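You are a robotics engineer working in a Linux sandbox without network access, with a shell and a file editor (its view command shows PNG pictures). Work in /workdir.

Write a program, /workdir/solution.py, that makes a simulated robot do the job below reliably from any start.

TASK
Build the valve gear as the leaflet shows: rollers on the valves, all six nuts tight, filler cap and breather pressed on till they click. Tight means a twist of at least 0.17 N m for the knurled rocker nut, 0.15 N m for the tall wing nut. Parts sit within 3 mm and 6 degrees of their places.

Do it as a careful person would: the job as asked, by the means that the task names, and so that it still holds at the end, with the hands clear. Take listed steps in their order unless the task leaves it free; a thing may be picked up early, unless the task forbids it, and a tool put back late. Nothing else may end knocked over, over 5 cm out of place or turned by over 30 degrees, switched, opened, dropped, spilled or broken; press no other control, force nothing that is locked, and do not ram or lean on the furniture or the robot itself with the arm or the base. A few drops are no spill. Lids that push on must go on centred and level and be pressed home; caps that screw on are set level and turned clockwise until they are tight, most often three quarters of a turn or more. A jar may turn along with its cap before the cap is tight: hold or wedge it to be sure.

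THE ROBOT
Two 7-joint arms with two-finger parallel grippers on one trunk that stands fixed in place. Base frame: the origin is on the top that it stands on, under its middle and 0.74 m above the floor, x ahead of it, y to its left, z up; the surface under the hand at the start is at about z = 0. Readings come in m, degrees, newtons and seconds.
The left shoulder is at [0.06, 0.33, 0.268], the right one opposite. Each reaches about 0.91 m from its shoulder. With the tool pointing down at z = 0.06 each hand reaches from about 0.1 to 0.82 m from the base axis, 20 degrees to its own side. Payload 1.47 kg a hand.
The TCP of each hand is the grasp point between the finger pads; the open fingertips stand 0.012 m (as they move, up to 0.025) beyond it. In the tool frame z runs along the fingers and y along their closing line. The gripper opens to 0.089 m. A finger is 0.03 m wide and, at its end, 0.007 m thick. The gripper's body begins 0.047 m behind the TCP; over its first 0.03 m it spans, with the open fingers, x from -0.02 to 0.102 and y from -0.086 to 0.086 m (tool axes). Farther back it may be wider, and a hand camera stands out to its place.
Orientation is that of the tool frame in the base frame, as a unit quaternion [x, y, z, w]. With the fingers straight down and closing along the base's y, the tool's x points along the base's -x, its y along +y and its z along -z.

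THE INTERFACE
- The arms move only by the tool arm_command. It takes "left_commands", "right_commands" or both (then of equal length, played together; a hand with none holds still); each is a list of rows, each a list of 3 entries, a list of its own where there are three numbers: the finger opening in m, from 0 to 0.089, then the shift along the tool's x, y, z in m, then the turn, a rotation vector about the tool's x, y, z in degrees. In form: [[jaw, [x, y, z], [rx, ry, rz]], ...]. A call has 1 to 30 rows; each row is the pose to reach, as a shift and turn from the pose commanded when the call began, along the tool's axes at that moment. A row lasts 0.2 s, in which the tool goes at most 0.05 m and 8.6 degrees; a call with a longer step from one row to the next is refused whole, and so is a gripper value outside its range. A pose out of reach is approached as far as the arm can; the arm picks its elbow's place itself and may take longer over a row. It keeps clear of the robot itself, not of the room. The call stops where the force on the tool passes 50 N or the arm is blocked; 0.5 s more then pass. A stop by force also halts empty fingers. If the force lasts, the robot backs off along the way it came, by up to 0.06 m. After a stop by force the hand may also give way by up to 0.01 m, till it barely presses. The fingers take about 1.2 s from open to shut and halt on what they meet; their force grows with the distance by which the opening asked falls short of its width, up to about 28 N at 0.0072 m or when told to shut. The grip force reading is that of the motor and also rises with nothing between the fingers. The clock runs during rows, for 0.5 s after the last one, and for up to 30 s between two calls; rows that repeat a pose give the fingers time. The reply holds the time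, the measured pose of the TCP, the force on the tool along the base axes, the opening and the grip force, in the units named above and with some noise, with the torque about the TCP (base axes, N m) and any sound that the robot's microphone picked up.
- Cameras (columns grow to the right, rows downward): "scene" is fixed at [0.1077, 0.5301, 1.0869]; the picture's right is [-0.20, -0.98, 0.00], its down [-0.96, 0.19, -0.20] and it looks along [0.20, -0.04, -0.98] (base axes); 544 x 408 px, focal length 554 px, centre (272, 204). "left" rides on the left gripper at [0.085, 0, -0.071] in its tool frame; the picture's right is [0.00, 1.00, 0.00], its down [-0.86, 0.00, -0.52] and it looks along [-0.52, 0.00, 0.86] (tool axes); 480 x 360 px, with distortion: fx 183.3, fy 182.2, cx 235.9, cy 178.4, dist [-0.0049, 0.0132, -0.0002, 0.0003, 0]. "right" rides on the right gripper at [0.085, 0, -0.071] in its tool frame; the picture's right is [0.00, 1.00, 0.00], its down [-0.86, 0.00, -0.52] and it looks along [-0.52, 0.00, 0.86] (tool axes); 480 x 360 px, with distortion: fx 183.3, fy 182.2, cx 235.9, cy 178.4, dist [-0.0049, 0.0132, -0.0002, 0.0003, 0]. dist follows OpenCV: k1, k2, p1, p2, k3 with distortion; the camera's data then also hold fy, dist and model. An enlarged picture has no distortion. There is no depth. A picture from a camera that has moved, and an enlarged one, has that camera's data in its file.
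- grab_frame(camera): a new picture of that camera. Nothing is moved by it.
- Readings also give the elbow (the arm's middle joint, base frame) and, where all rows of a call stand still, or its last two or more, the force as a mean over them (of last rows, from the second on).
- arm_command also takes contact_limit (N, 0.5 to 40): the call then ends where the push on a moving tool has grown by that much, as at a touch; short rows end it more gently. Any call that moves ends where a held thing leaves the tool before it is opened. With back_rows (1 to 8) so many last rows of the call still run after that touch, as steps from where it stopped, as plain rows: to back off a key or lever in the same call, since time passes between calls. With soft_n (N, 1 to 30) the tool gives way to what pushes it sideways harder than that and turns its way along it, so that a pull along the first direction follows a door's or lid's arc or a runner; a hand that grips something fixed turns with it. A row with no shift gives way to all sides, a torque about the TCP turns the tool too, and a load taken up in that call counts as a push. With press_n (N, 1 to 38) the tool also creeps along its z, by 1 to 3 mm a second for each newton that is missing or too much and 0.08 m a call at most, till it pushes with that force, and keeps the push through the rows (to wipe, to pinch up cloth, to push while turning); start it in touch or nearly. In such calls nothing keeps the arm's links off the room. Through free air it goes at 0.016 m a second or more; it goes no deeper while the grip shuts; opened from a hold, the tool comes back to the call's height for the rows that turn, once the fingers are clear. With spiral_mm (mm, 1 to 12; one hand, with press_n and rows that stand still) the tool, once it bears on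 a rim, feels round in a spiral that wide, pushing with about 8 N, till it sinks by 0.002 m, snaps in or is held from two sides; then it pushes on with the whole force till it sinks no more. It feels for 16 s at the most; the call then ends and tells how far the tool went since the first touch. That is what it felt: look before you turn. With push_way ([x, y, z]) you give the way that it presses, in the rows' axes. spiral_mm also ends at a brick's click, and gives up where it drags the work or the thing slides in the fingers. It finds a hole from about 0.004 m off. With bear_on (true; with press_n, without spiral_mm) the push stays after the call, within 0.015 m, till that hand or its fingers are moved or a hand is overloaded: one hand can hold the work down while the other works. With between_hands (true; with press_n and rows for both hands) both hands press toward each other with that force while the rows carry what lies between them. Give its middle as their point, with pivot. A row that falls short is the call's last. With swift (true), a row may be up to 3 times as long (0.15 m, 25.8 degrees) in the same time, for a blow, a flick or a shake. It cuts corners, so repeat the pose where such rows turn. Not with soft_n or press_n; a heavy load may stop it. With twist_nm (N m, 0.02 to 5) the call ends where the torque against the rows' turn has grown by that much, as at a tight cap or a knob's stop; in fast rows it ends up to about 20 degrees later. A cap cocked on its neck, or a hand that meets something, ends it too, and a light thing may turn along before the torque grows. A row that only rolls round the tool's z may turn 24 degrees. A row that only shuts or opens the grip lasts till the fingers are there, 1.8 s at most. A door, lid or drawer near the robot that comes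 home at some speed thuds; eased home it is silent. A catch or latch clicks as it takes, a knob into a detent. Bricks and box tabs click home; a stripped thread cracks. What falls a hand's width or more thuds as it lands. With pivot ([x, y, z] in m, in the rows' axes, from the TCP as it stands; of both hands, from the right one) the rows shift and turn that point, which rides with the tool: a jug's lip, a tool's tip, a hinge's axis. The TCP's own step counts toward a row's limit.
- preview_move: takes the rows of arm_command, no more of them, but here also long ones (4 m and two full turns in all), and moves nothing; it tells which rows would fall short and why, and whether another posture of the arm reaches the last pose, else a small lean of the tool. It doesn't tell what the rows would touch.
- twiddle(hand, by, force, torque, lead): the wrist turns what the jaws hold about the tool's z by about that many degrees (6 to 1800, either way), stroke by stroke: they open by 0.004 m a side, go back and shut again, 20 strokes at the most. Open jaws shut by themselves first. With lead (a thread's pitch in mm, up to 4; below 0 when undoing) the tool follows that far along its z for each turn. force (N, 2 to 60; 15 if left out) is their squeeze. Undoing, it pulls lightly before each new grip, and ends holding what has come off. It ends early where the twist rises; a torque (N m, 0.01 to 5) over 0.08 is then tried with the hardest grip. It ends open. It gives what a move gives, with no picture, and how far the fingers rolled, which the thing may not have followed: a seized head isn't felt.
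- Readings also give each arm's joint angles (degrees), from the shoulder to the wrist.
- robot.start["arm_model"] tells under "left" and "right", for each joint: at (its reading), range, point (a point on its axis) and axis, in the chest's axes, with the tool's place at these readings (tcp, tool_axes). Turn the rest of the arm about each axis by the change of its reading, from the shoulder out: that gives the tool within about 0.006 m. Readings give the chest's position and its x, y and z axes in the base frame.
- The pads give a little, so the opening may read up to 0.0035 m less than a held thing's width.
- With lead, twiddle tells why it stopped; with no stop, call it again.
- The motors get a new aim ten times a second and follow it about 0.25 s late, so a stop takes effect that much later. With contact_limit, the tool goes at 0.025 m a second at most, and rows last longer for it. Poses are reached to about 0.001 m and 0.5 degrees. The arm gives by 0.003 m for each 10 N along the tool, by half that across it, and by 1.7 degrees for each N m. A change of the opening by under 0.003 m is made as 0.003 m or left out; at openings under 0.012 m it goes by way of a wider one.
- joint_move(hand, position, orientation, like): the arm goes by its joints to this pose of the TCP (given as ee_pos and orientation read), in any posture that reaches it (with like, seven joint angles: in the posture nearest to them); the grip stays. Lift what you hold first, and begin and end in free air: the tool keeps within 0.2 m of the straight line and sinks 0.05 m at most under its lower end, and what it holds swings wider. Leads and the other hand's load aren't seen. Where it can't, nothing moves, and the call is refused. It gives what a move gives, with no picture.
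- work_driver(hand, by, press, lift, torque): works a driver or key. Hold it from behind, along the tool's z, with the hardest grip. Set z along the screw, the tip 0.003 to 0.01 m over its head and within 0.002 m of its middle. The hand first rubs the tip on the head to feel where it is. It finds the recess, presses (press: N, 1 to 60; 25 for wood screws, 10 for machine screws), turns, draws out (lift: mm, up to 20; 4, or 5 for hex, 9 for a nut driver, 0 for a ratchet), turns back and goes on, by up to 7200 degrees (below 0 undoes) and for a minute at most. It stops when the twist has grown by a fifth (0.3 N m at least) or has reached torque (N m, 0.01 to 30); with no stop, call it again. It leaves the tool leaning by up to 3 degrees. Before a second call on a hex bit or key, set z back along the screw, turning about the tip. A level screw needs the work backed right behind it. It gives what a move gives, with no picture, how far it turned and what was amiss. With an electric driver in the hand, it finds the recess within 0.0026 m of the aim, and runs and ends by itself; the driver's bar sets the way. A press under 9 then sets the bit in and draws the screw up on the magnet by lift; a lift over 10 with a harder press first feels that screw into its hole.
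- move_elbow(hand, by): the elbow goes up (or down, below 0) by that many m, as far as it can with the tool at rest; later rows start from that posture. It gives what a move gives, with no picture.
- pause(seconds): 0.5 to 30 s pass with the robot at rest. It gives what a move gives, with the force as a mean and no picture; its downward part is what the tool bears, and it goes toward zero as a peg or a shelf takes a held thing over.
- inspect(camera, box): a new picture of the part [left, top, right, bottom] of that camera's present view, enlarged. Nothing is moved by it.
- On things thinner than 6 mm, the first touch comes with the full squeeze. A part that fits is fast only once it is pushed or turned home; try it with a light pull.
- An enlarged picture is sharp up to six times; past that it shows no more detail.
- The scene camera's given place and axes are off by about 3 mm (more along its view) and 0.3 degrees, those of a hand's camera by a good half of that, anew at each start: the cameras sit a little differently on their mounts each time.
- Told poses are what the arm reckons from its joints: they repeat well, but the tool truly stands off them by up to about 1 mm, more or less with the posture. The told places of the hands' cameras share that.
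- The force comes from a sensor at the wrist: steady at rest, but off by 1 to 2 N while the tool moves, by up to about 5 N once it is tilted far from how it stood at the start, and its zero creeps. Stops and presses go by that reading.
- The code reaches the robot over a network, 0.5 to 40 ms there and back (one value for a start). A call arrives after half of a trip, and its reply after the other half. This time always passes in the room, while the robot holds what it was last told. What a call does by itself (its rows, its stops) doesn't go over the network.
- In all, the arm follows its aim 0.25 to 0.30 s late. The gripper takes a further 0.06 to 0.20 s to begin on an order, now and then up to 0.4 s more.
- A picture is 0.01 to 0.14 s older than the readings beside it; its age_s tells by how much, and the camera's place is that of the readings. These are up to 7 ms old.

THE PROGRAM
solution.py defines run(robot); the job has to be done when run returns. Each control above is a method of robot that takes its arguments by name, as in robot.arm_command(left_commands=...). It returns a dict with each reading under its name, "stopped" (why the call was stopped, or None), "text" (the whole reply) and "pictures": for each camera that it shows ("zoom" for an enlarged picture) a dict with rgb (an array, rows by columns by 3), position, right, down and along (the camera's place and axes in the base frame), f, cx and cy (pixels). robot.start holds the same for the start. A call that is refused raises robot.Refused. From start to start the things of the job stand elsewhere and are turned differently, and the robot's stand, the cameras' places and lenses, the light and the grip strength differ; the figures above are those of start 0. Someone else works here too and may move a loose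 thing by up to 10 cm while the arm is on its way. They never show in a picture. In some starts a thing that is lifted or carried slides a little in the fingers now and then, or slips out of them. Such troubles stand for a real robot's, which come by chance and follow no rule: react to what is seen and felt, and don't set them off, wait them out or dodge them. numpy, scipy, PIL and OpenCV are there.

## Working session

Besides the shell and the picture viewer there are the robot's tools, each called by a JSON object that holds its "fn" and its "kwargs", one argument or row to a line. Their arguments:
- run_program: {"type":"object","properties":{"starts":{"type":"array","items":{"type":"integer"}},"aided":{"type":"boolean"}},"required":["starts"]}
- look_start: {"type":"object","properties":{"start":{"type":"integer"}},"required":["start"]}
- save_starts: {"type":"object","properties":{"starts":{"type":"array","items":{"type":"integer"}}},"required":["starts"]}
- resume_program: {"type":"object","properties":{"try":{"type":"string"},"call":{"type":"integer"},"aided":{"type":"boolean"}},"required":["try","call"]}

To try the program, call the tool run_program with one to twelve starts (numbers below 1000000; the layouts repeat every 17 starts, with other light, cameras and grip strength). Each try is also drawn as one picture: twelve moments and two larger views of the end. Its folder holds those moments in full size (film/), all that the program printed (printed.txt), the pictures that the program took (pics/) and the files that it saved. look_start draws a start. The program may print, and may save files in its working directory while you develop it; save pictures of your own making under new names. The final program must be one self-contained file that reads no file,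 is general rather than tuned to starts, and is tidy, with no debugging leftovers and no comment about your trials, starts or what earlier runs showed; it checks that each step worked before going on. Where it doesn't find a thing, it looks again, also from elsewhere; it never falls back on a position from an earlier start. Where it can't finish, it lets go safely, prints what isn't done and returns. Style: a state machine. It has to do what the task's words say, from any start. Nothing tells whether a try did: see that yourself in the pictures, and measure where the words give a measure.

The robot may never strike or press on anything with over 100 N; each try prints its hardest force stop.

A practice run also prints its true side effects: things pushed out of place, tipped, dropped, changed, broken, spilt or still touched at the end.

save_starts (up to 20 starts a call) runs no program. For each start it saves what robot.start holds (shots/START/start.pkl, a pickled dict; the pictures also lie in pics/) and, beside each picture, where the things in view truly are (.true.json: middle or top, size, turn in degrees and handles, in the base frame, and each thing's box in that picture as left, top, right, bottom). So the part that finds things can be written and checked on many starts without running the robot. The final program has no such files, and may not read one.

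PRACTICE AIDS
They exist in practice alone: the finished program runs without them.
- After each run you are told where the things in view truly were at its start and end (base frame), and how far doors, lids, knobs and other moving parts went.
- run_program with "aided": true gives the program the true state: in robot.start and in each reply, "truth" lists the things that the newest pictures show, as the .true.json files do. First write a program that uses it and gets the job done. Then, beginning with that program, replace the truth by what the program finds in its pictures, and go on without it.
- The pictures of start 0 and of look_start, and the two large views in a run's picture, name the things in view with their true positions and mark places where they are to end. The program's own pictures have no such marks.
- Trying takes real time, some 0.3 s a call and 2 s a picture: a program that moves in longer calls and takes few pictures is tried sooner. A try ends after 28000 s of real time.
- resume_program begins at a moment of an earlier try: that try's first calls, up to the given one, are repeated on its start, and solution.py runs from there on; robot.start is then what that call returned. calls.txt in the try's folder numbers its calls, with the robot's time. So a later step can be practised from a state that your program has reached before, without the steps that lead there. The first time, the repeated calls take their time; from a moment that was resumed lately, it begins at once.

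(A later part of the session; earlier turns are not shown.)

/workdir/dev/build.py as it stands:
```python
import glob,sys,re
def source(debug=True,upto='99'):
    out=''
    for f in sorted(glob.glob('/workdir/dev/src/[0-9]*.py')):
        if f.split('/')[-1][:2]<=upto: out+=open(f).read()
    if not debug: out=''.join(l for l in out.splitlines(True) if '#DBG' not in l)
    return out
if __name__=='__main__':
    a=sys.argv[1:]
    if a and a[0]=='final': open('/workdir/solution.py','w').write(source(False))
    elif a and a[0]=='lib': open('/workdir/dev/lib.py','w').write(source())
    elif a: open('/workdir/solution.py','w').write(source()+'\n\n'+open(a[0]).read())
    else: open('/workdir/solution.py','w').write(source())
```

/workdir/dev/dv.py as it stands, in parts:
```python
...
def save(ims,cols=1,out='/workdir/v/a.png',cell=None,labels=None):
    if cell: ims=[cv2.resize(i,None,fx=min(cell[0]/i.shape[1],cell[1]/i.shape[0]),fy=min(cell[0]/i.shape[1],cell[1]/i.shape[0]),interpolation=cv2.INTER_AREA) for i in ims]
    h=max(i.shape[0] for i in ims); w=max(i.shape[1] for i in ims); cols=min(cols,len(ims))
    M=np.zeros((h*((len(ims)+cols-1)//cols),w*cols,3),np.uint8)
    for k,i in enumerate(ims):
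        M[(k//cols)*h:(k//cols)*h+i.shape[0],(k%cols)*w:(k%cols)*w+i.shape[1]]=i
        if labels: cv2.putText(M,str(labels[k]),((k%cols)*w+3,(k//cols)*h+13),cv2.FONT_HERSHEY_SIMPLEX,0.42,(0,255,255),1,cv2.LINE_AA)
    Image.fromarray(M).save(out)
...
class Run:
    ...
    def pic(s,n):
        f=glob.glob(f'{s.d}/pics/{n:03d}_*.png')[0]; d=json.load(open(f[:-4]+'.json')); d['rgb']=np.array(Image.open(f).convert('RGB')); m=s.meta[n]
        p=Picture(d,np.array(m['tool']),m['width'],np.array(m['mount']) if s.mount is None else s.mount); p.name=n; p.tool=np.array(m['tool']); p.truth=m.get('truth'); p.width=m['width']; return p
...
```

```bash
cd /workdir; for r in 101 105 108; do echo == $r; n=$(grep -n "fingers are caught" runs/031_start$r/log.txt | cut -d: -f1); sed -n "$((n-20)),$((n+8))p" runs/031_start$r/log.txt | grep -v "  true" | cut -c1-200; done
```

```text
== 101
1759 cpu157 PICK 6 gasket
  swing (289.7,251.5,175.4) yaw -98.8 tilt 0.8v [ 35. -48. -16. 163. -12.  64. -69.] -> (406.9,377.3,80.2) yaw 90.1 tilt 0.5v [ -8. -21.   0. 143.  -0.  59.  83.] 1
  pre-grasp 795 <(449.6,377.1,11.0) yaw 0.1 tilt 0.5 m1311 e0.74 t0.99> [ 0.1 -0.4 -0.1]
  gripped 0.0082 [-0.4  0.   0.7] [0.3 0.5 0.5]
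  hold 802 <(449.7,376.8,65.7) yaw 0.3 tilt 0.4 m932 e0.69 t0.94> [-0.1 -0.2 -0.2] [-0.1  0.  -0. ] <(449.5,376.8,66.1) yaw 0.2 tilt 0.4 m947 e0.69 t0.95> [-0.1 -0.3 -0.6] [-0.  -0.2  0.1]
1776 cpu158 FIT 6 gasket
  swing (407.2,377.1,90.0) yaw 90.2 tilt 0.8v [ -9.  -8.   1. 152.  -1.  37.  83.] -> (332.2,192.4,160.1) yaw -90.0 tilt 0.4v [ 27. -32.  -0. 151.   0.  61. -63.] 1
  hold 808 <(289.9,193.1,80.2) yaw -179.4 tilt 0.3 m935 e0.72 t0.94> [ 0.2  0.1 -0.3] [-0.2 -0.1 -0.1] <(290.0,193.1,80.1) yaw -179.5 tilt 0.9 m959 e0.75 t0.94> [ 0.2 -0.  -0.2] [-0.7 -0.4  0. ]
  head <(290.1,193.1,0.4) yaw 0.2 tilt 0.1 m-91 e0.34 t0.37> [0.5 0.1 0.3] error 1.0
  lowered to 16.4 [-0.4  0.   0.4] [-0.02, -0.08, -0.02] 
  hold 811 <(290.0,193.1,66.9) yaw -179.9 tilt 0.3 m688 e0.69 t0.93> [-0.1 -0.1 -0.1] [-0.1 -0.   0.1] <(290.1,193.2,66.8) yaw 180.0 tilt 0.7 m701 e0.71 t0.93> [-0.2 -0.2  0. ] [-0.5 -0.2  0.2]
  holes [16.8 16.2] 0.0082
1792 cpu160 FASTEN 6 gasket
  caught (334.2,192.6,92.0) yaw -90.2 tilt 0.4v [0.3 0.5 1.3]
  caught (333.8,192.9,93.1) yaw -90.2 tilt 0.4v [0.8 0.6 1.8]
  caught (333.7,193.1,94.0) yaw -90.2 tilt 0.4v [1.2 0.3 1.6]
  caught (333.9,193.1,94.7) yaw -90.2 tilt 0.4v [0.9 0.  2. ]
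TROUBLE FASTEN the fingers are caught
1802 cpu160 RECOVER 6 gasket
1803 cpu160 CHOOSE 6 gasket
1803 cpu160 MEASURE 6 gasket
view failed the arm fell short by 0.195 m: stopped in row 3 (left hand): the force on the tool passed its limit at 64 N (the readings are from after the stop); the commanded pose is now the measured o
  examined gasket [824, 826] <(289.3,193.4,49.4) yaw 179.9 tilt 0.1 m2023 e0.55 t0.94> from (290.0,193.1,66.9) yaw -179.9 tilt 0.3
1809 cpu163 PLAN 6 gasket
1809 cpu163 CHOOSE 5 
1809 cpu163 MEASURE 5 cover
== 105
  plan seat (407.0,677.1,34.8) yaw -89.7 tilt 0.2v G (42.9,0.0,23.8) yaw 90.0 tilt 0.0v w 0.008199999999999999 open 0.02 2.2
1592 cpu152 PICK 6 gasket
  pre-grasp 645 <(449.1,677.7,10.9) yaw -179.6 tilt 0.2 m1366 e0.82 t0.97> [-0.7  0.3 -0.1]
  gripped 0.008 [-0.4  0.   0.5] [0.2 0.  0.6]
  hold 652 <(449.5,677.9,65.3) yaw -179.3 tilt 0.2 m1092 e0.75 t0.96> [-0.2 -0.3  0.1] [-0.1 -0.2 -0.4] <(449.5,677.9,65.4) yaw -179.2 tilt 0.4 m1100 e0.76 t0.96> [-0.2 -0.3 -0. ] [-0.3 -0.3 -0.4]
1605 cpu153 FIT 6 gasket
  swing (406.4,677.5,89.8) yaw -89.6 tilt 0.2v [   6.   25.  -54.  121.   28.   47. -154.] -> (332.8,492.6,160.3) yaw 90.0 tilt 0.0v [-31. -29.   0. 148.  -0.  60.  59.] 1
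  hold 658 <(290.1,493.1,79.8) yaw 0.2 tilt 0.1 m1047 e0.76 t0.92> [0.2 0.3 0.5] [-0.2  0.   0.1] <(290.1,493.1,79.8) yaw 0.2 tilt 0.2 m1048 e0.76 t0.92> [0.2 0.3 0.5] [-0.4  0.1  0.1]
  head <(289.2,492.4,-0.4) yaw 0.3 tilt 0.1 m146 e0.58 t0.48> [-0.4 -0.2 -0.3] error 1.1
  lowered to 15.8 [-0.3  0.1  0.4] [-0.02, -0.07, 0.02] 
  hold 661 <(289.9,492.1,65.4) yaw 0.2 tilt 0.2 m826 e0.76 t0.94> [-0.1  0.1  0. ] [ 0.   0.1 -0. ] <(289.9,492.1,65.2) yaw 0.2 tilt 0.3 m830 e0.76 t0.94> [-0.1  0.1  0.2] [ 0.   0.2 -0. ]
  holes [15.5 16. ] 0.008
1622 cpu155 FASTEN 6 gasket
  caught (333.7,492.1,92.0) yaw 90.3 tilt 0.3v [ 0.7 -0.1  1.1]
  caught (333.8,492.0,93.5) yaw 90.3 tilt 0.4v [0.2 0.1 1.5]
  caught (334.0,492.0,93.8) yaw 90.3 tilt 0.4v [-0.7 -0.2  0.2]
  caught (333.7,491.9,94.9) yaw 90.3 tilt 0.4v [-0.6 -0.1  1.6]
TROUBLE FASTEN the fingers are caught
1633 cpu155 RECOVER 6 gasket
1634 cpu155 CHOOSE 6 gasket
1634 cpu155 MEASURE 6 gasket
view failed the arm fell short by 0.191 m: stopped in row 3 (left hand): the force on the tool passed its limit at 57 N (the readings are from after the stop); the commanded pose is now the measured o
  examined gasket [674, 676] <(290.9,493.0,62.2) yaw 1.3 tilt 7.3 m2600 e0.68 t0.96> from (289.9,492.1,65.4) yaw 0.2 tilt 0.2
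  third view 678 <(290.7,493.1,62.4) yaw 1.3 tilt 7.4 m3743 e0.68 t0.96>
1645 cpu159 PLAN 6 gasket
  plan move (334.4,451.0,96.3) yaw 91.4 tilt 26.4v G (42.9,-47.1,27.8) yaw 90.0 tilt 33.8v w 0.008199999999999999 open 0.012 11.0
== 108
1498 cpu137 PLAN 6 gasket
  plan seat (493.6,577.0,35.2) yaw -89.9 tilt 0.2v G (42.9,0.0,23.8) yaw -90.0 tilt 0.0v w 0.008199999999999999 open 0.02 2.0
1498 cpu138 PICK 6 gasket
  pre-grasp 584 <(450.5,576.9,11.1) yaw 0.1 tilt 0.2 m1368 e0.79 t0.99> [-0.3  0.  -0.3]
  gripped 0.008 [-2.3  0.5 -0.3] [-0.2  0.1  0.3]
  hold 591 <(449.8,576.3,65.5) yaw 0.5 tilt 0.2 m1000 e0.73 t0.96> [ 0.4  0.3 -0.2] [-0.1 -0.2 -0.4] <(449.7,576.3,65.5) yaw 0.5 tilt 0.1 m1002 e0.74 t0.96> [ 0.4  0.4 -0.1] [-0.1 -0.2 -0.4]
1511 cpu139 FIT 6 gasket
  hold 595 <(290.5,392.2,79.7) yaw 0.0 tilt 0.1 m940 e0.74 t0.93> [ 0.2 -0.   0.2] [ 0.1 -0.  -0. ] <(290.5,392.2,79.7) yaw 0.0 tilt 0.1 m939 e0.74 t0.93> [ 0.2 -0.   0.2] [ 0.1 -0.  -0. ]
  head <(289.2,392.1,-0.7) yaw 0.0 tilt 0.2 m-13 e0.40 t0.41> [-1.3  0.  -0.7] error 1.2
  lowered to 16.3 [-2.3 -0.6  1. ] [-0.07, -0.35, 0.05] 
  hold 598 <(289.7,392.4,65.5) yaw 0.1 tilt 0.2 m721 e0.71 t0.95> [-0.2 -0.1  0.1] [-0.   0.  -0.1] <(289.7,392.4,65.3) yaw 0.1 tilt 0.3 m725 e0.70 t0.95> [-0.2 -0.2  0.3] [-0.1  0.1 -0.1]
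  holes [16.6 15.9] 0.008
1524 cpu141 FASTEN 6 gasket
  caught (334.4,392.6,91.4) yaw -90.0 tilt 0.6v [-0.9  0.3  0.8]
  caught (334.2,392.6,92.9) yaw -90.0 tilt 0.4v [0.  0.  1.4]
  caught (334.4,392.5,93.5) yaw -90.0 tilt 0.5v [0.  0.2 1.5]
  caught (334.2,392.6,94.3) yaw -90.0 tilt 0.4v [-0.1  0.   1.8]
TROUBLE FASTEN the fingers are caught
1534 cpu141 RECOVER 6 gasket
1536 cpu141 CHOOSE 6 gasket
1536 cpu141 MEASURE 6 gasket
  examined gasket [611, 613] <(292.0,391.8,62.2) yaw -0.5 tilt 7.9 m2583 e0.69 t0.97> from (289.7,392.4,65.5) yaw 0.1 tilt 0.2
  third view 615 <(292.0,391.7,62.5) yaw -0.6 tilt 7.4 m3395 e0.60 t0.96>
1546 cpu144 PLAN 6 gasket
  plan move (335.5,392.5,87.6) yaw -90.5 tilt 4.2v G (42.9,4.5,25.7) yaw -90.0 tilt 11.2v w 0.008199999999999999 open 0.012 6.9
1546 cpu144 PICK 6 gasket
```

```bash
cd /workdir; for r in 101:1788 108:1520 102:0; do R=${r%:*}; t=$(grep "FASTEN 6 gasket" runs/031_start$R/log.txt | head -1 | cut -d' ' -f1); echo == $R $t; awk -v t=$t '$1>t-3 && $1<t+14' runs/031_start$R/trace.txt | cut -c1-150; done; grep -A3 "FASTEN 6 gasket" runs/031_start10[234]/log.txt | cut -c1-150;  cat > /tmp/b.py <<'EOF'
from dv import *
a=Run('031_start101'); b=Run('031_start108'); c=Run('031_start105')
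save([a.pic(811).rgb,b.pic(598).rgb,c.pic(661).rgb,b.pic(611).rgb],2,cell=(800,600))
EOF
./py /tmp/b.py
```

```text
== 101 1792
1789.4 1642 l n2  (332.6,193.0,103.9) yaw -90.2 tilt 0.5v w0.0082 F[-0.5, 0.2, 0.1] T[0.0, -0.07, -0.02] q[27, -20, -1, 160, 0, 40, -64] 
1791.8 1644 l n9 {'contact_limit': 6} (332.6,192.6,90.6) yaw -90.2 tilt 0.5v w0.0082 F[-0.4, 0.0, 0.4] T[-0.02, -0.08, -0.02] q[27, -18, -1, 161, 0, 3
1793.8 1648 l n2  (333.8,192.6,90.5) yaw -90.2 tilt 0.5v w0.0117 F[2.2, 0.3, -0.3] T[0.0, -0.07, 0.02] q[27, -18, -1, 161, 0, 37, -63] 
1794.8 1649 l n2  (334.0,192.6,90.5) yaw -90.2 tilt 0.4v w0.0121 F[0.4, 0.0, 0.5] T[0.0, -0.05, 0.01] q[27, -18, -1, 161, 0, 37, -64] 
1795.9 1651 l n12 {'contact_limit': 8} (334.2,192.6,92.0) yaw -90.2 tilt 0.4v w0.0121 F[0.3, 0.5, 1.3] T[-0.02, 0.0, 0.01] q[27, -18, -1, 160, 0, 37, 
1796.9 1652 l n2  (334.1,192.6,92.0) yaw -90.2 tilt 0.4v w0.0121 F[0.4, 0.3, 1.5] T[-0.03, -0.01, 0.02] q[27, -18, -1, 160, 0, 37, -64] 
1798.0 1653 l n12 {'contact_limit': 8} (333.8,192.9,93.1) yaw -90.2 tilt 0.4v w0.0117 F[0.8, 0.6, 1.8] T[-0.04, 0.05, 0.01] q[27, -18, -1, 160, 0, 38,
1798.9 1655 l n2  (333.8,192.9,93.0) yaw -90.2 tilt 0.4v w0.0117 F[1.0, 0.7, 1.9] T[-0.04, 0.04, 0.01] q[27, -18, -1, 160, 0, 38, -64] 
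1800.0 1656 l n12 {'contact_limit': 8} (333.7,193.1,94.0) yaw -90.2 tilt 0.4v w0.0117 F[1.2, 0.3, 1.6] T[-0.04, 0.03, 0.02] q[27, -18, -1, 160, 0, 38,
1801.0 1658 l n2  (333.7,193.1,94.0) yaw -90.2 tilt 0.4v w0.0117 F[1.2, 0.3, 1.8] T[-0.03, 0.03, 0.01] q[27, -18, -1, 160, 0, 38, -64] 
1802.2 1660 l n12 {'contact_limit': 8} (333.9,193.1,94.7) yaw -90.2 tilt 0.4v w0.0117 F[0.9, 0.0, 2.0] T[-0.03, 0.07, 0.02] q[27, -19, -1, 160, 0, 38,
1803.3 1661 l n10 {'contact_limit': 10} (333.7,193.2,95.2) yaw -90.2 tilt 0.4v w0.0117 F[1.7, 0.1, 1.1] T[-0.02, 0.08, 0.01] q[27, -19, -1, 160, 0, 38
1804.5 1663 l n8  (331.0,192.5,110.7) yaw -90.2 tilt 0.1v w0.0449 F[-17.2, 1.6, 26.6] T[-0.03, 0.56, -0.04] q[27, -22, 0, 160, 0, 42, -63] stops so fa
== 108 1524
1521.7 1419 l n2  (332.5,393.2,103.0) yaw -90.1 tilt 0.6v w0.008 F[-2.5, 0.2, -0.2] T[-0.07, -0.35, 0.03] q[6, -28, -21, 164, -13, 43, -94] 
1524.1 1421 l n9 {'contact_limit': 6} (332.7,392.8,89.6) yaw -90.1 tilt 0.6v w0.008 F[-2.3, -0.6, 1.0] T[-0.07, -0.35, 0.05] q[6, -25, -22, 165, -13, 
1525.9 1425 l n2  (334.4,392.8,89.5) yaw -90.0 tilt 0.4v w0.011 F[1.5, -0.2, -1.4] T[-0.13, -0.32, 0.04] q[6, -25, -22, 165, -13, 39, -93] 
1526.9 1426 l n2  (334.7,392.8,89.5) yaw -90.0 tilt 0.4v w0.0122 F[-1.3, 0.3, 0.0] T[-0.12, -0.34, 0.03] q[6, -24, -22, 165, -13, 39, -94] 
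1528.1 1428 l n12 {'contact_limit': 8} (334.4,392.6,91.4) yaw -90.0 tilt 0.6v w0.0118 F[-0.9, 0.3, 0.8] T[-0.11, -0.3, 0.02] q[6, -25, -22, 164, -13, 
1529.1 1429 l n2  (334.3,392.6,91.4) yaw -90.0 tilt 0.6v w0.0118 F[-0.5, 0.5, 1.4] T[-0.08, -0.3, 0.03] q[6, -25, -22, 164, -13, 40, -94] 
1530.2 1431 l n12 {'contact_limit': 8} (334.2,392.6,92.9) yaw -90.0 tilt 0.4v w0.0118 F[0.0, 0.0, 1.4] T[-0.09, -0.26, 0.04] q[6, -25, -22, 164, -13, 
1531.2 1432 l n2  (334.2,392.6,92.9) yaw -90.0 tilt 0.4v w0.0118 F[-0.1, 0.1, 1.7] T[-0.11, -0.25, 0.03] q[6, -25, -22, 164, -13, 40, -93] 
1532.4 1434 l n12 {'contact_limit': 8} (334.4,392.5,93.5) yaw -90.0 tilt 0.5v w0.0118 F[0.0, 0.2, 1.5] T[-0.11, -0.23, 0.03] q[6, -25, -22, 164, -13, 
1533.3 1435 l n2  (334.4,392.5,93.5) yaw -90.0 tilt 0.5v w0.0118 F[-0.2, 0.2, 1.7] T[-0.08, -0.24, 0.03] q[6, -25, -22, 164, -13, 40, -93] 
1534.5 1436 l n12 {'contact_limit': 8} (334.2,392.6,94.3) yaw -90.0 tilt 0.4v w0.0118 F[-0.1, 0.0, 1.8] T[-0.07, -0.23, 0.03] q[6, -25, -22, 164, -13,
1535.6 1438 l n10 {'contact_limit': 10} (334.1,392.7,94.8) yaw -90.0 tilt 0.6v w0.0118 F[0.2, 0.4, 1.2] T[-0.11, -0.22, 0.02] q[6, -26, -22, 164, -13,
1537.9 1440 l n8  (289.0,388.2,299.3) yaw -90.0 tilt 6.1v w0.0395 F[-2.4, 0.5, 0.2] T[-0.11, -0.31, -0.03] q[5, -51, -8, 145, -13, 86, -89] 
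== 102 1431
1428.6 1353 l n2  (332.8,493.3,103.4) yaw -90.2 tilt 0.2v w0.0081 F[0.2, 0.2, 0.6] T[-0.02, 0.0, 0.02] q[-27, -17, -4, 157, -2, 40, -120] 
1431.0 1355 l n9 {'contact_limit': 6} (333.3,493.0,90.0) yaw -89.7 tilt 0.6v w0.0081 F[0.1, -1.7, 2.5] T[0.0, 0.01, 0.0] q[-27, -15, -4, 158, -2, 37, 
1433.0 1359 l n2  (333.8,492.9,89.3) yaw -89.7 tilt 0.5v w0.0116 F[2.7, -1.5, 0.8] T[-0.01, 0.03, 0.0] q[-27, -14, -4, 158, -2, 37, -119] 
1433.9 1360 l n2  (333.8,493.0,89.3) yaw -89.7 tilt 0.5v w0.0116 F[2.8, -1.2, 0.6] T[-0.03, 0.03, 0.0] q[-27, -14, -4, 158, -2, 37, -119] 
1437.1 1363 l n13 {'contact_limit': 8} (333.5,492.1,139.3) yaw -89.7 tilt 0.5v w0.012 F[0.1, 0.1, 0.4] T[-0.01, 0.0, 0.01] q[-27, -22, -4, 154, -2, 48
1439.1 1364 l n6  (289.0,487.9,292.8) yaw -89.7 tilt 6.0v w0.04 F[0.2, 0.0, 0.2] T[-0.01, 0.01, 0.02] q[-29, -44, -1, 143, -6, 77, -118] 
1441.3 1366 l n7  (336.7,607.6,256.9) yaw -85.3 tilt 27.9v w0.04 F[0.3, 0.3, 1.2] T[0.06, -0.02, 0.0] q[-31, 7, -19, 103, 8, 98, -140] 
runs/031_start102/log.txt:1431 cpu112 FASTEN 6 gasket
runs/031_start102/log.txt-1437 cpu112 CHOOSE 6 gasket
runs/031_start102/log.txt-1437 cpu112 MEASURE 6 gasket
runs/031_start102/log.txt-  examined gasket [526, 528] <(290.5,492.5,49.9) yaw 0.4 tilt 0.4 m2239 e0.65 t0.95> from (289.9,492.2,58.5) yaw -179.4 tilt
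--
runs/031_start103/log.txt:1653 cpu124 FASTEN 6 gasket
runs/031_start103/log.txt-1659 cpu124 CHOOSE 6 gasket
runs/031_start103/log.txt-1659 cpu124 MEASURE 6 gasket
runs/031_start103/log.txt-  examined gasket [632, 634] <(290.6,393.0,50.2) yaw -0.1 tilt 0.4 m2293 e0.66 t0.96> from (290.4,393.0,59.1) yaw -0.3 tilt 
--
runs/031_start104/log.txt:1522 cpu126 FASTEN 6 gasket
runs/031_start104/log.txt-1527 cpu126 CHOOSE 6 gasket
runs/031_start104/log.txt-1527 cpu126 MEASURE 6 gasket
runs/031_start104/log.txt-  examined gasket [607, 609] <(241.2,43.1,49.8) yaw -179.8 tilt 0.5 m2123 e0.61 t0.95> from (240.0,43.1,58.3) yaw 0.2 tilt 0
```

View /workdir/v/a.png

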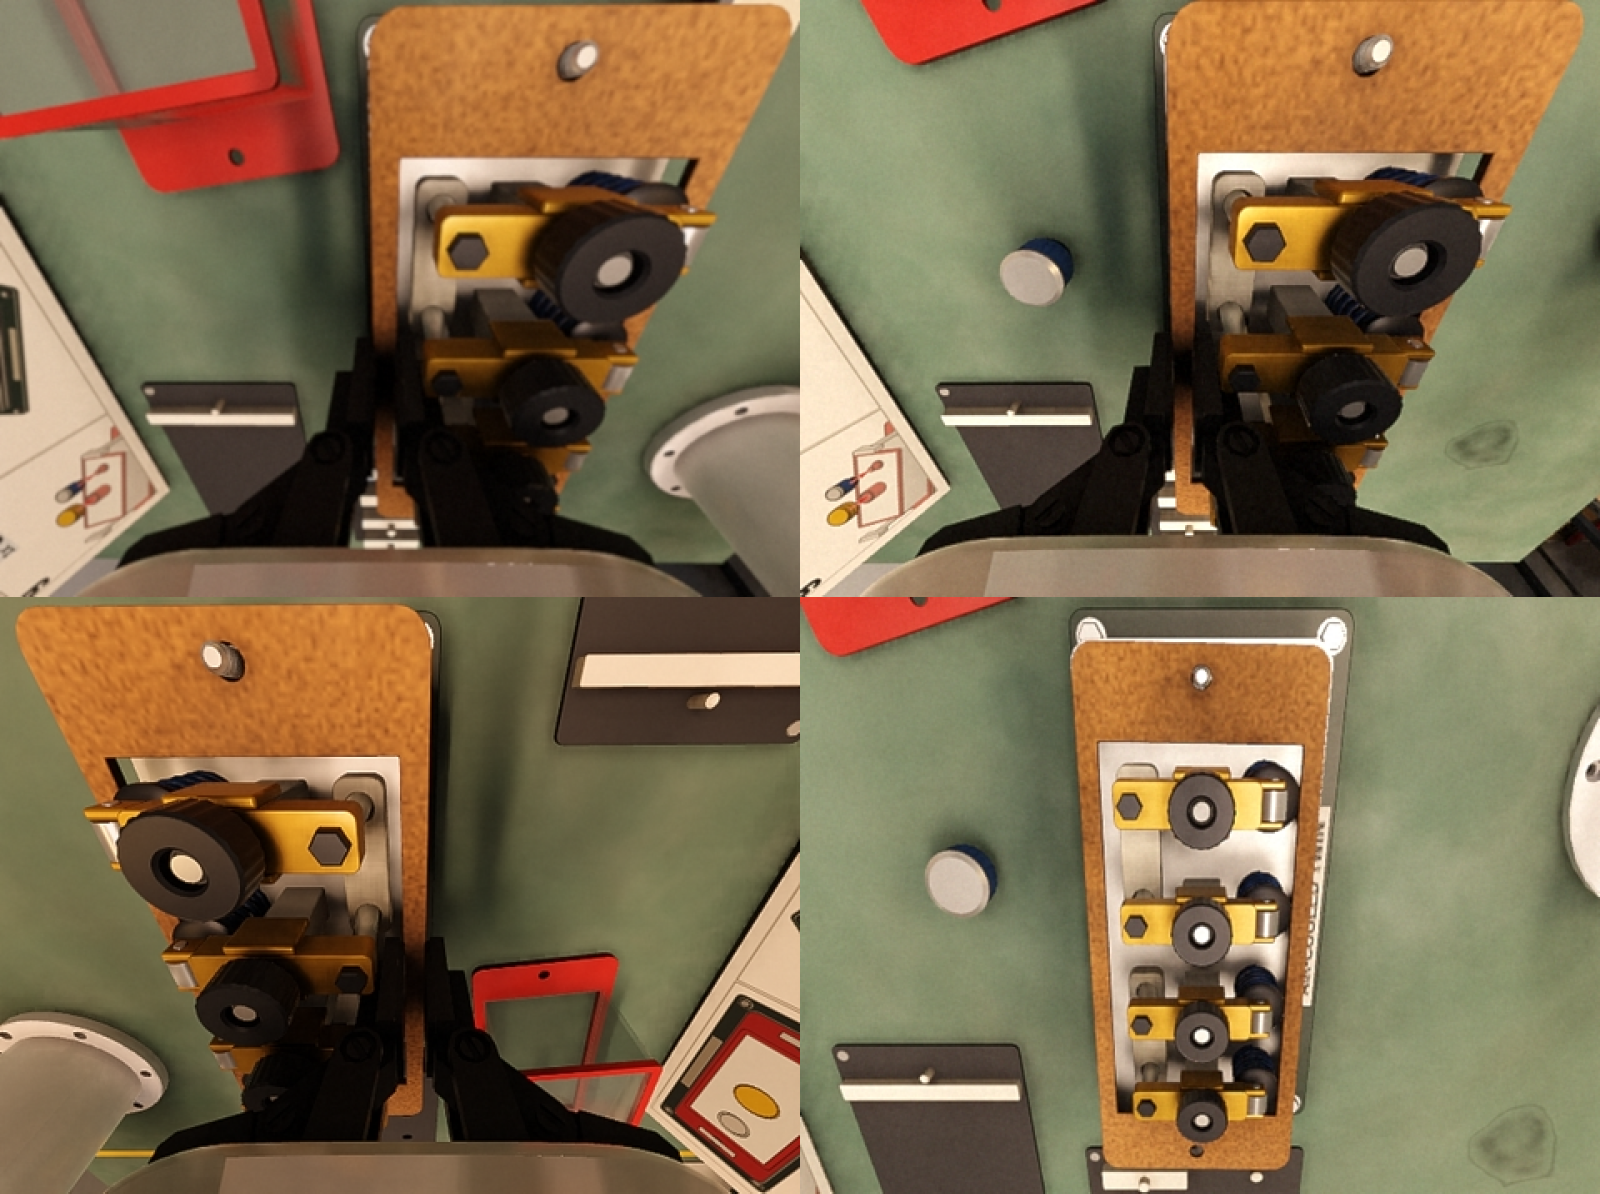

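```bash
cd /workdir; sed -n '60,200p' runs/031_start106/log.txt | grep -v "  true\|recognised\|swing\|preview" | cut -c1-190 | head -90
```

```text
152 cpu51 PLAN 19 pushrod
  plan seat (275.5,200.7,83.7) yaw 163.6 tilt 0.2v G (-0.0,0.0,79.8) yaw 165.0 tilt 0.0v w 0.0078 open 0.02 1.1
152 cpu53 PICK 19 pushrod
  pre-grasp 113 <(275.0,200.9,4.1) yaw -1.3 tilt 0.2 m55 e0.65 t0.92> [-0.7  0.1  0.2]
  gripped 0.0077 [ 0.2  0.  -0.2] [-0.1 -0.2 -0.2]
  hold 121 <(275.6,200.0,59.9) yaw -1.4 tilt 0.3 m49 e0.64 t0.58> [-1.1 -0.2  0. ] [-0.1 -0.1  0. ] <(266.6,202.6,49.2) yaw -0.7 tilt 15.7 m59 e0.54 t0.67> [ 8.2 -0.3 10.7] [ 0.1 15.7 -0.1]
167 cpu53 FIT 19 pushrod
TROUBLE FIT the arm fell short by 0.085 m: stopped (left hand): the held thing left the tool; the commanded pose is now the measured one
171 cpu53 RECOVER 19 pushrod
  holding 0.0 thud (284.4,377.9,205.6) yaw -42.6 tilt 0.5v
172 cpu53 IDENTIFY 19 
known: cover [414, 253, 47] 1.19; asket [393, 577, 8] 1.64; ocker [112, 696, 8] 1.65; ocker [190, 761, 8] 1.50; d nut [50, 592, 12] 1.53; ocker [68, 501, 8] 1.47; d nut [327, 725, 13] 1.16; 
172 cpu53 SEARCH 19 
223 cpu67 IDENTIFY 19 
known: cover [414, 253, 47] 1.19; asket [393, 577, 8] 1.64; ocker [112, 696, 8] 1.65; ocker [190, 761, 8] 1.50; d nut [50, 592, 12] 1.53; ocker [68, 501, 8] 1.47; d nut [327, 725, 13] 1.16; 
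  examined knurled nut [158, 160] <(232.4,346.2,27.8) yaw 21.6 tilt 52.0v m52 e0.38 t0.94> from (220.8,341.2,26.6) yaw 95.4 tilt 45.4v
231 cpu78 IDENTIFY 19 
known: cover [414, 253, 47] 1.19; asket [393, 577, 8] 1.64; ocker [112, 696, 8] 1.65; ocker [190, 761, 8] 1.50; d nut [50, 592, 12] 1.53; ocker [68, 501, 8] 1.47; d nut [327, 725, 13] 1.16; 
231 cpu78 SEARCH 19 
  on head 186 pushrod
279 cpu87 IDENTIFY 19 
known: cover [414, 253, 47] 1.19; asket [393, 577, 8] 1.64; ocker [112, 696, 8] 1.65; ocker [190, 761, 8] 1.50; d nut [50, 592, 12] 1.53; ocker [68, 501, 8] 1.47; d nut [327, 725, 13] 1.16; 
  examined pushrod [188, 190] <(281.6,160.6,3.3) yaw 3.3 tilt 0.1 m27 e0.16 t0.99> from (276.8,161.4,4.6) yaw 0.2 tilt 0.0
288 cpu96 IDENTIFY 19 
known: cover [414, 253, 47] 1.19; asket [393, 577, 8] 1.64; ocker [112, 696, 8] 1.65; ocker [190, 761, 8] 1.50; d nut [50, 592, 12] 1.53; ocker [68, 501, 8] 1.47; d nut [327, 725, 13] 1.16; 
  examined pushrod [193, 195] <(276.4,201.0,4.9) yaw -1.3 tilt 0.0 m20 e0.09 t1.00> from (276.7,201.4,4.6) yaw 0.2 tilt 0.0
300 cpu102 IDENTIFY 19 
known: cover [414, 253, 47] 1.19; asket [393, 577, 8] 1.64; ocker [112, 696, 8] 1.65; ocker [190, 761, 8] 1.50; d nut [50, 592, 12] 1.53; ocker [68, 501, 8] 1.47; d nut [327, 725, 13] 1.16; 
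  examined pushrod [197, 199] <(264.5,422.5,3.5) yaw -1.3 tilt 0.0 m16 e0.15 t1.00> from (264.9,422.4,14.6) yaw 0.2 tilt 0.0
311 cpu106 IDENTIFY 19 
known: cover [414, 253, 47] 1.19; asket [393, 577, 8] 1.64; ocker [112, 696, 8] 1.65; ocker [190, 761, 8] 1.50; d nut [50, 592, 12] 1.53; ocker [68, 501, 8] 1.47; d nut [327, 725, 13] 1.16; 
  examined knurled nut [207, 215] <(186.9,333.6,11.1) yaw -6.0 tilt 13.4v m24 e0.45 t0.30> from (186.3,330.0,21.4) yaw -156.4 tilt 17.6v
339 cpu118 IDENTIFY 19 
known: cover [414, 253, 47] 1.19; asket [393, 577, 8] 1.64; ocker [112, 696, 8] 1.65; ocker [190, 761, 8] 1.50; d nut [50, 592, 12] 1.53; ocker [68, 501, 8] 1.47; d nut [327, 725, 13] 1.16; 
339 cpu118 CHOOSE 19 
339 cpu118 MEASURE 19 pushrod
  examined pushrod [217, 220] <(276.4,240.6,3.6) yaw 18.1 tilt 0.2 m67 e0.60 t0.83> from (276.5,241.4,4.6) yaw 0.2 tilt 0.0
  examined filler cap [222, 224] <(229.1,229.4,21.4) yaw 4.7 tilt 0.1 m438 e0.79 t0.99> from (228.8,228.7,21.9) yaw 6.1 tilt 1.7
359 cpu120 PLAN 19 pushrod
  plan seat (276.6,240.7,83.3) yaw 168.1 tilt 0.2v G (0.0,0.0,79.8) yaw 150.0 tilt 0.0v w 0.0078 open 0.02 1.4
359 cpu121 PICK 19 pushrod
  pre-grasp 227 <(274.5,240.4,3.7) yaw 17.9 tilt 0.2 m54 e0.67 t0.90> [-1.8 -0.1  0.1]
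  gripped 0.0077 [ 0.1  0.  -0.4] [ 0.6  0.  -0.2]
  hold 234 <(274.5,240.4,58.6) yaw 18.0 tilt 0.2 m67 e0.65 t0.74> [-0.5 -0.2  0.2] [-0.1 -0.  -0. ] <(273.1,240.6,64.8) yaw 18.7 tilt 12.3 m79 e0.73 t0.58> [ 1.  -0.3 -5.9] [ 0.1 12.1 -0.1]
374 cpu121 FIT 19 pushrod
  hold 241 <(263.7,421.9,55.1) yaw -149.8 tilt 0.6 m70 e0.55 t0.96> [-1.   0.3 -0.2] [-0.5 -0.1  0. ] <(291.1,421.8,62.8) yaw -143.9 tilt 38.6 m97 e0.51 t0.97> [26.5  0.4 -7.9] [-0.4 38.7  0
  head <(239.5,442.4,-0.5) yaw 0.2 tilt 0.1 m2092 e0.59 t0.81> [-0.3  0.1 -0.5] error 0.9
  lowered to -0.5 [-0.5 -0.3  2.5] [-0.02, 0.05, 0.02] 
391 cpu122 FASTEN 19 pushrod
396 cpu122 CHECK 19 pushrod
  check [248] <(265.4,422.7,13.6) yaw -149.6 tilt 0.3 m43 e0.67 t0.95> [ 0.6  0.4 -0.9] 
396 cpu122 CHOOSE 18 
396 cpu122 MEASURE 18 pushrod
  examined pushrod [250, 252] <(276.0,280.7,3.3) yaw -2.4 tilt 0.1 m94 e0.67 t0.78> from (276.4,281.4,4.6) yaw 0.2 tilt 0.0
401 cpu122 PLAN 18 pushrod
  plan seat (276.8,277.4,82.7) yaw -77.4 tilt 11.2v G (0.9,-3.3,79.4) yaw -75.0 tilt 11.2v w 0.0078 open 0.02 1.1
401 cpu124 PICK 18 pushrod
  pre-grasp 255 <(276.0,280.2,3.4) yaw -2.4 tilt 0.1 m58 e0.72 t0.75> [-0.  -0.5  0.1]
  gripped 0.0077 [ 0.1  0.  -0.5] [-0.2  0.1 -0.1]
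  hold 262 <(275.6,280.5,58.4) yaw -2.5 tilt 0.2 m53 e0.69 t0.49> [-0.2 -0.4 -0.2] [-0.   0.   0.1] <(277.1,274.2,68.2) yaw -1.8 tilt 14.2 m90 e0.76 t0.58> [  4.2  -0.5 -11.2] [ 0.2 14.3 -0.
414 cpu124 FIT 18 pushrod
  hold 267 <(264.2,461.7,55.1) yaw 74.7 tilt 0.6 m89 e0.59 t0.97> [ 0.   0.3 -0. ] [-0.3 -0.   0.4] <(293.9,461.8,62.8) yaw 78.7 tilt 43.0 m107 e0.53 t0.99> [ 27.6   0.3 -13.4] [-0.2 43.   0
  head <(239.6,442.3,-0.3) yaw 0.1 tilt 0.1 m2530 e0.62 t0.91> [-0.2  0.  -0.4] error 0.6
  lowered to -0.3 [-0.3 -0.2  3.6] [0.02, 0.1, 0.02] 
429 cpu124 FASTEN 18 pushrod
435 cpu124 CHECK 18 pushrod
  check [273] <(264.4,461.9,12.5) yaw 75.2 tilt 0.4 m53 e0.70 t0.98> [-0.3 -0.5 -2.1] 
435 cpu124 CHOOSE 17 
435 cpu124 SEARCH 17 
440 cpu129 IDENTIFY 17 
known: cover [414, 253, 47] 1.19; asket [393, 577, 8] 1.64; ocker [112, 696, 8] 1.65; ocker [190, 761, 8] 1.50; d nut [50, 592, 12] 1.53; ocker [68, 501, 8] 1.47; d nut [327, 725, 13] 1.16; 
440 cpu129 CHOOSE 17 
440 cpu129 MEASURE 17 pushrod
  examined pushrod [281, 283] <(296.3,381.3,2.9) yaw 155.5 tilt 90.0 m249 e0.78 t0.95> from (324.8,443.2,3.5) yaw -114.0 tilt 88.2
  third view 285 <(296.5,382.3,4.4) yaw 65.6 tilt 89.7 m361 e0.74 t0.92>
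  examined knurled nut [287, 289] <(299.5,439.4,0.3) yaw -5.5 tilt 13.7 m197 e0.76 t0.94> from (302.8,434.1,5.6) yaw 80.3 tilt 11.0
  third view 291 <(299.7,440.5,0.2) yaw 36.4 tilt 10.9 m299 e0.76 t0.95>
  examined breather [293, 295] <(311.6,374.7,-0.3) yaw 8.6 tilt 0.0 m399 e0.85 t0.99> from (311.8,372.2,3.0) yaw 0.7 tilt 0.2
  examined pushrod guide [298, 300] <(358.1,440.9,-0.3) yaw 154.5 tilt 0.0 m502 e0.91 t0.92> from (357.6,439.7,-0.4) yaw 154.5 tilt 1.3
474 cpu138 PLAN 17 pushrod
  plan move (329.5,455.1,26.7) yaw 50.6 tilt 0.3v G (-21.7,0.0,80.0) yaw 77.1 tilt 90.0v w 0.0078 open 0.021 14.0
474 cpu139 PICK 17 pushrod
  pre-grasp 303 <(297.2,384.2,4.4) yaw 65.6 tilt 89.7 m69 e0.62 t0.88> [ 0.7  1.9 -0.1]
  gripped 0.0 [ 0.2 -0.2 -0.8] [ 0.2 -0.2  0.4]
TROUBLE PICK the fingers did not close on the pushrod
485 cpu139 RECOVER 17 pushrod
488 cpu139 CHOOSE 17 pushrod
488 cpu139 MEASURE 17 pushrod
  examined pushrod [310, 312] <(297.0,378.6,2.5) yaw 161.6 tilt 89.7 m237 e0.80 t0.95> from (297.2,384.2,4.4) yaw 65.6 tilt 89.7
  third view 315 <(297.1,378.5,3.0) yaw 77.0 tilt 89.5 m336 e0.76 t0.94>
```

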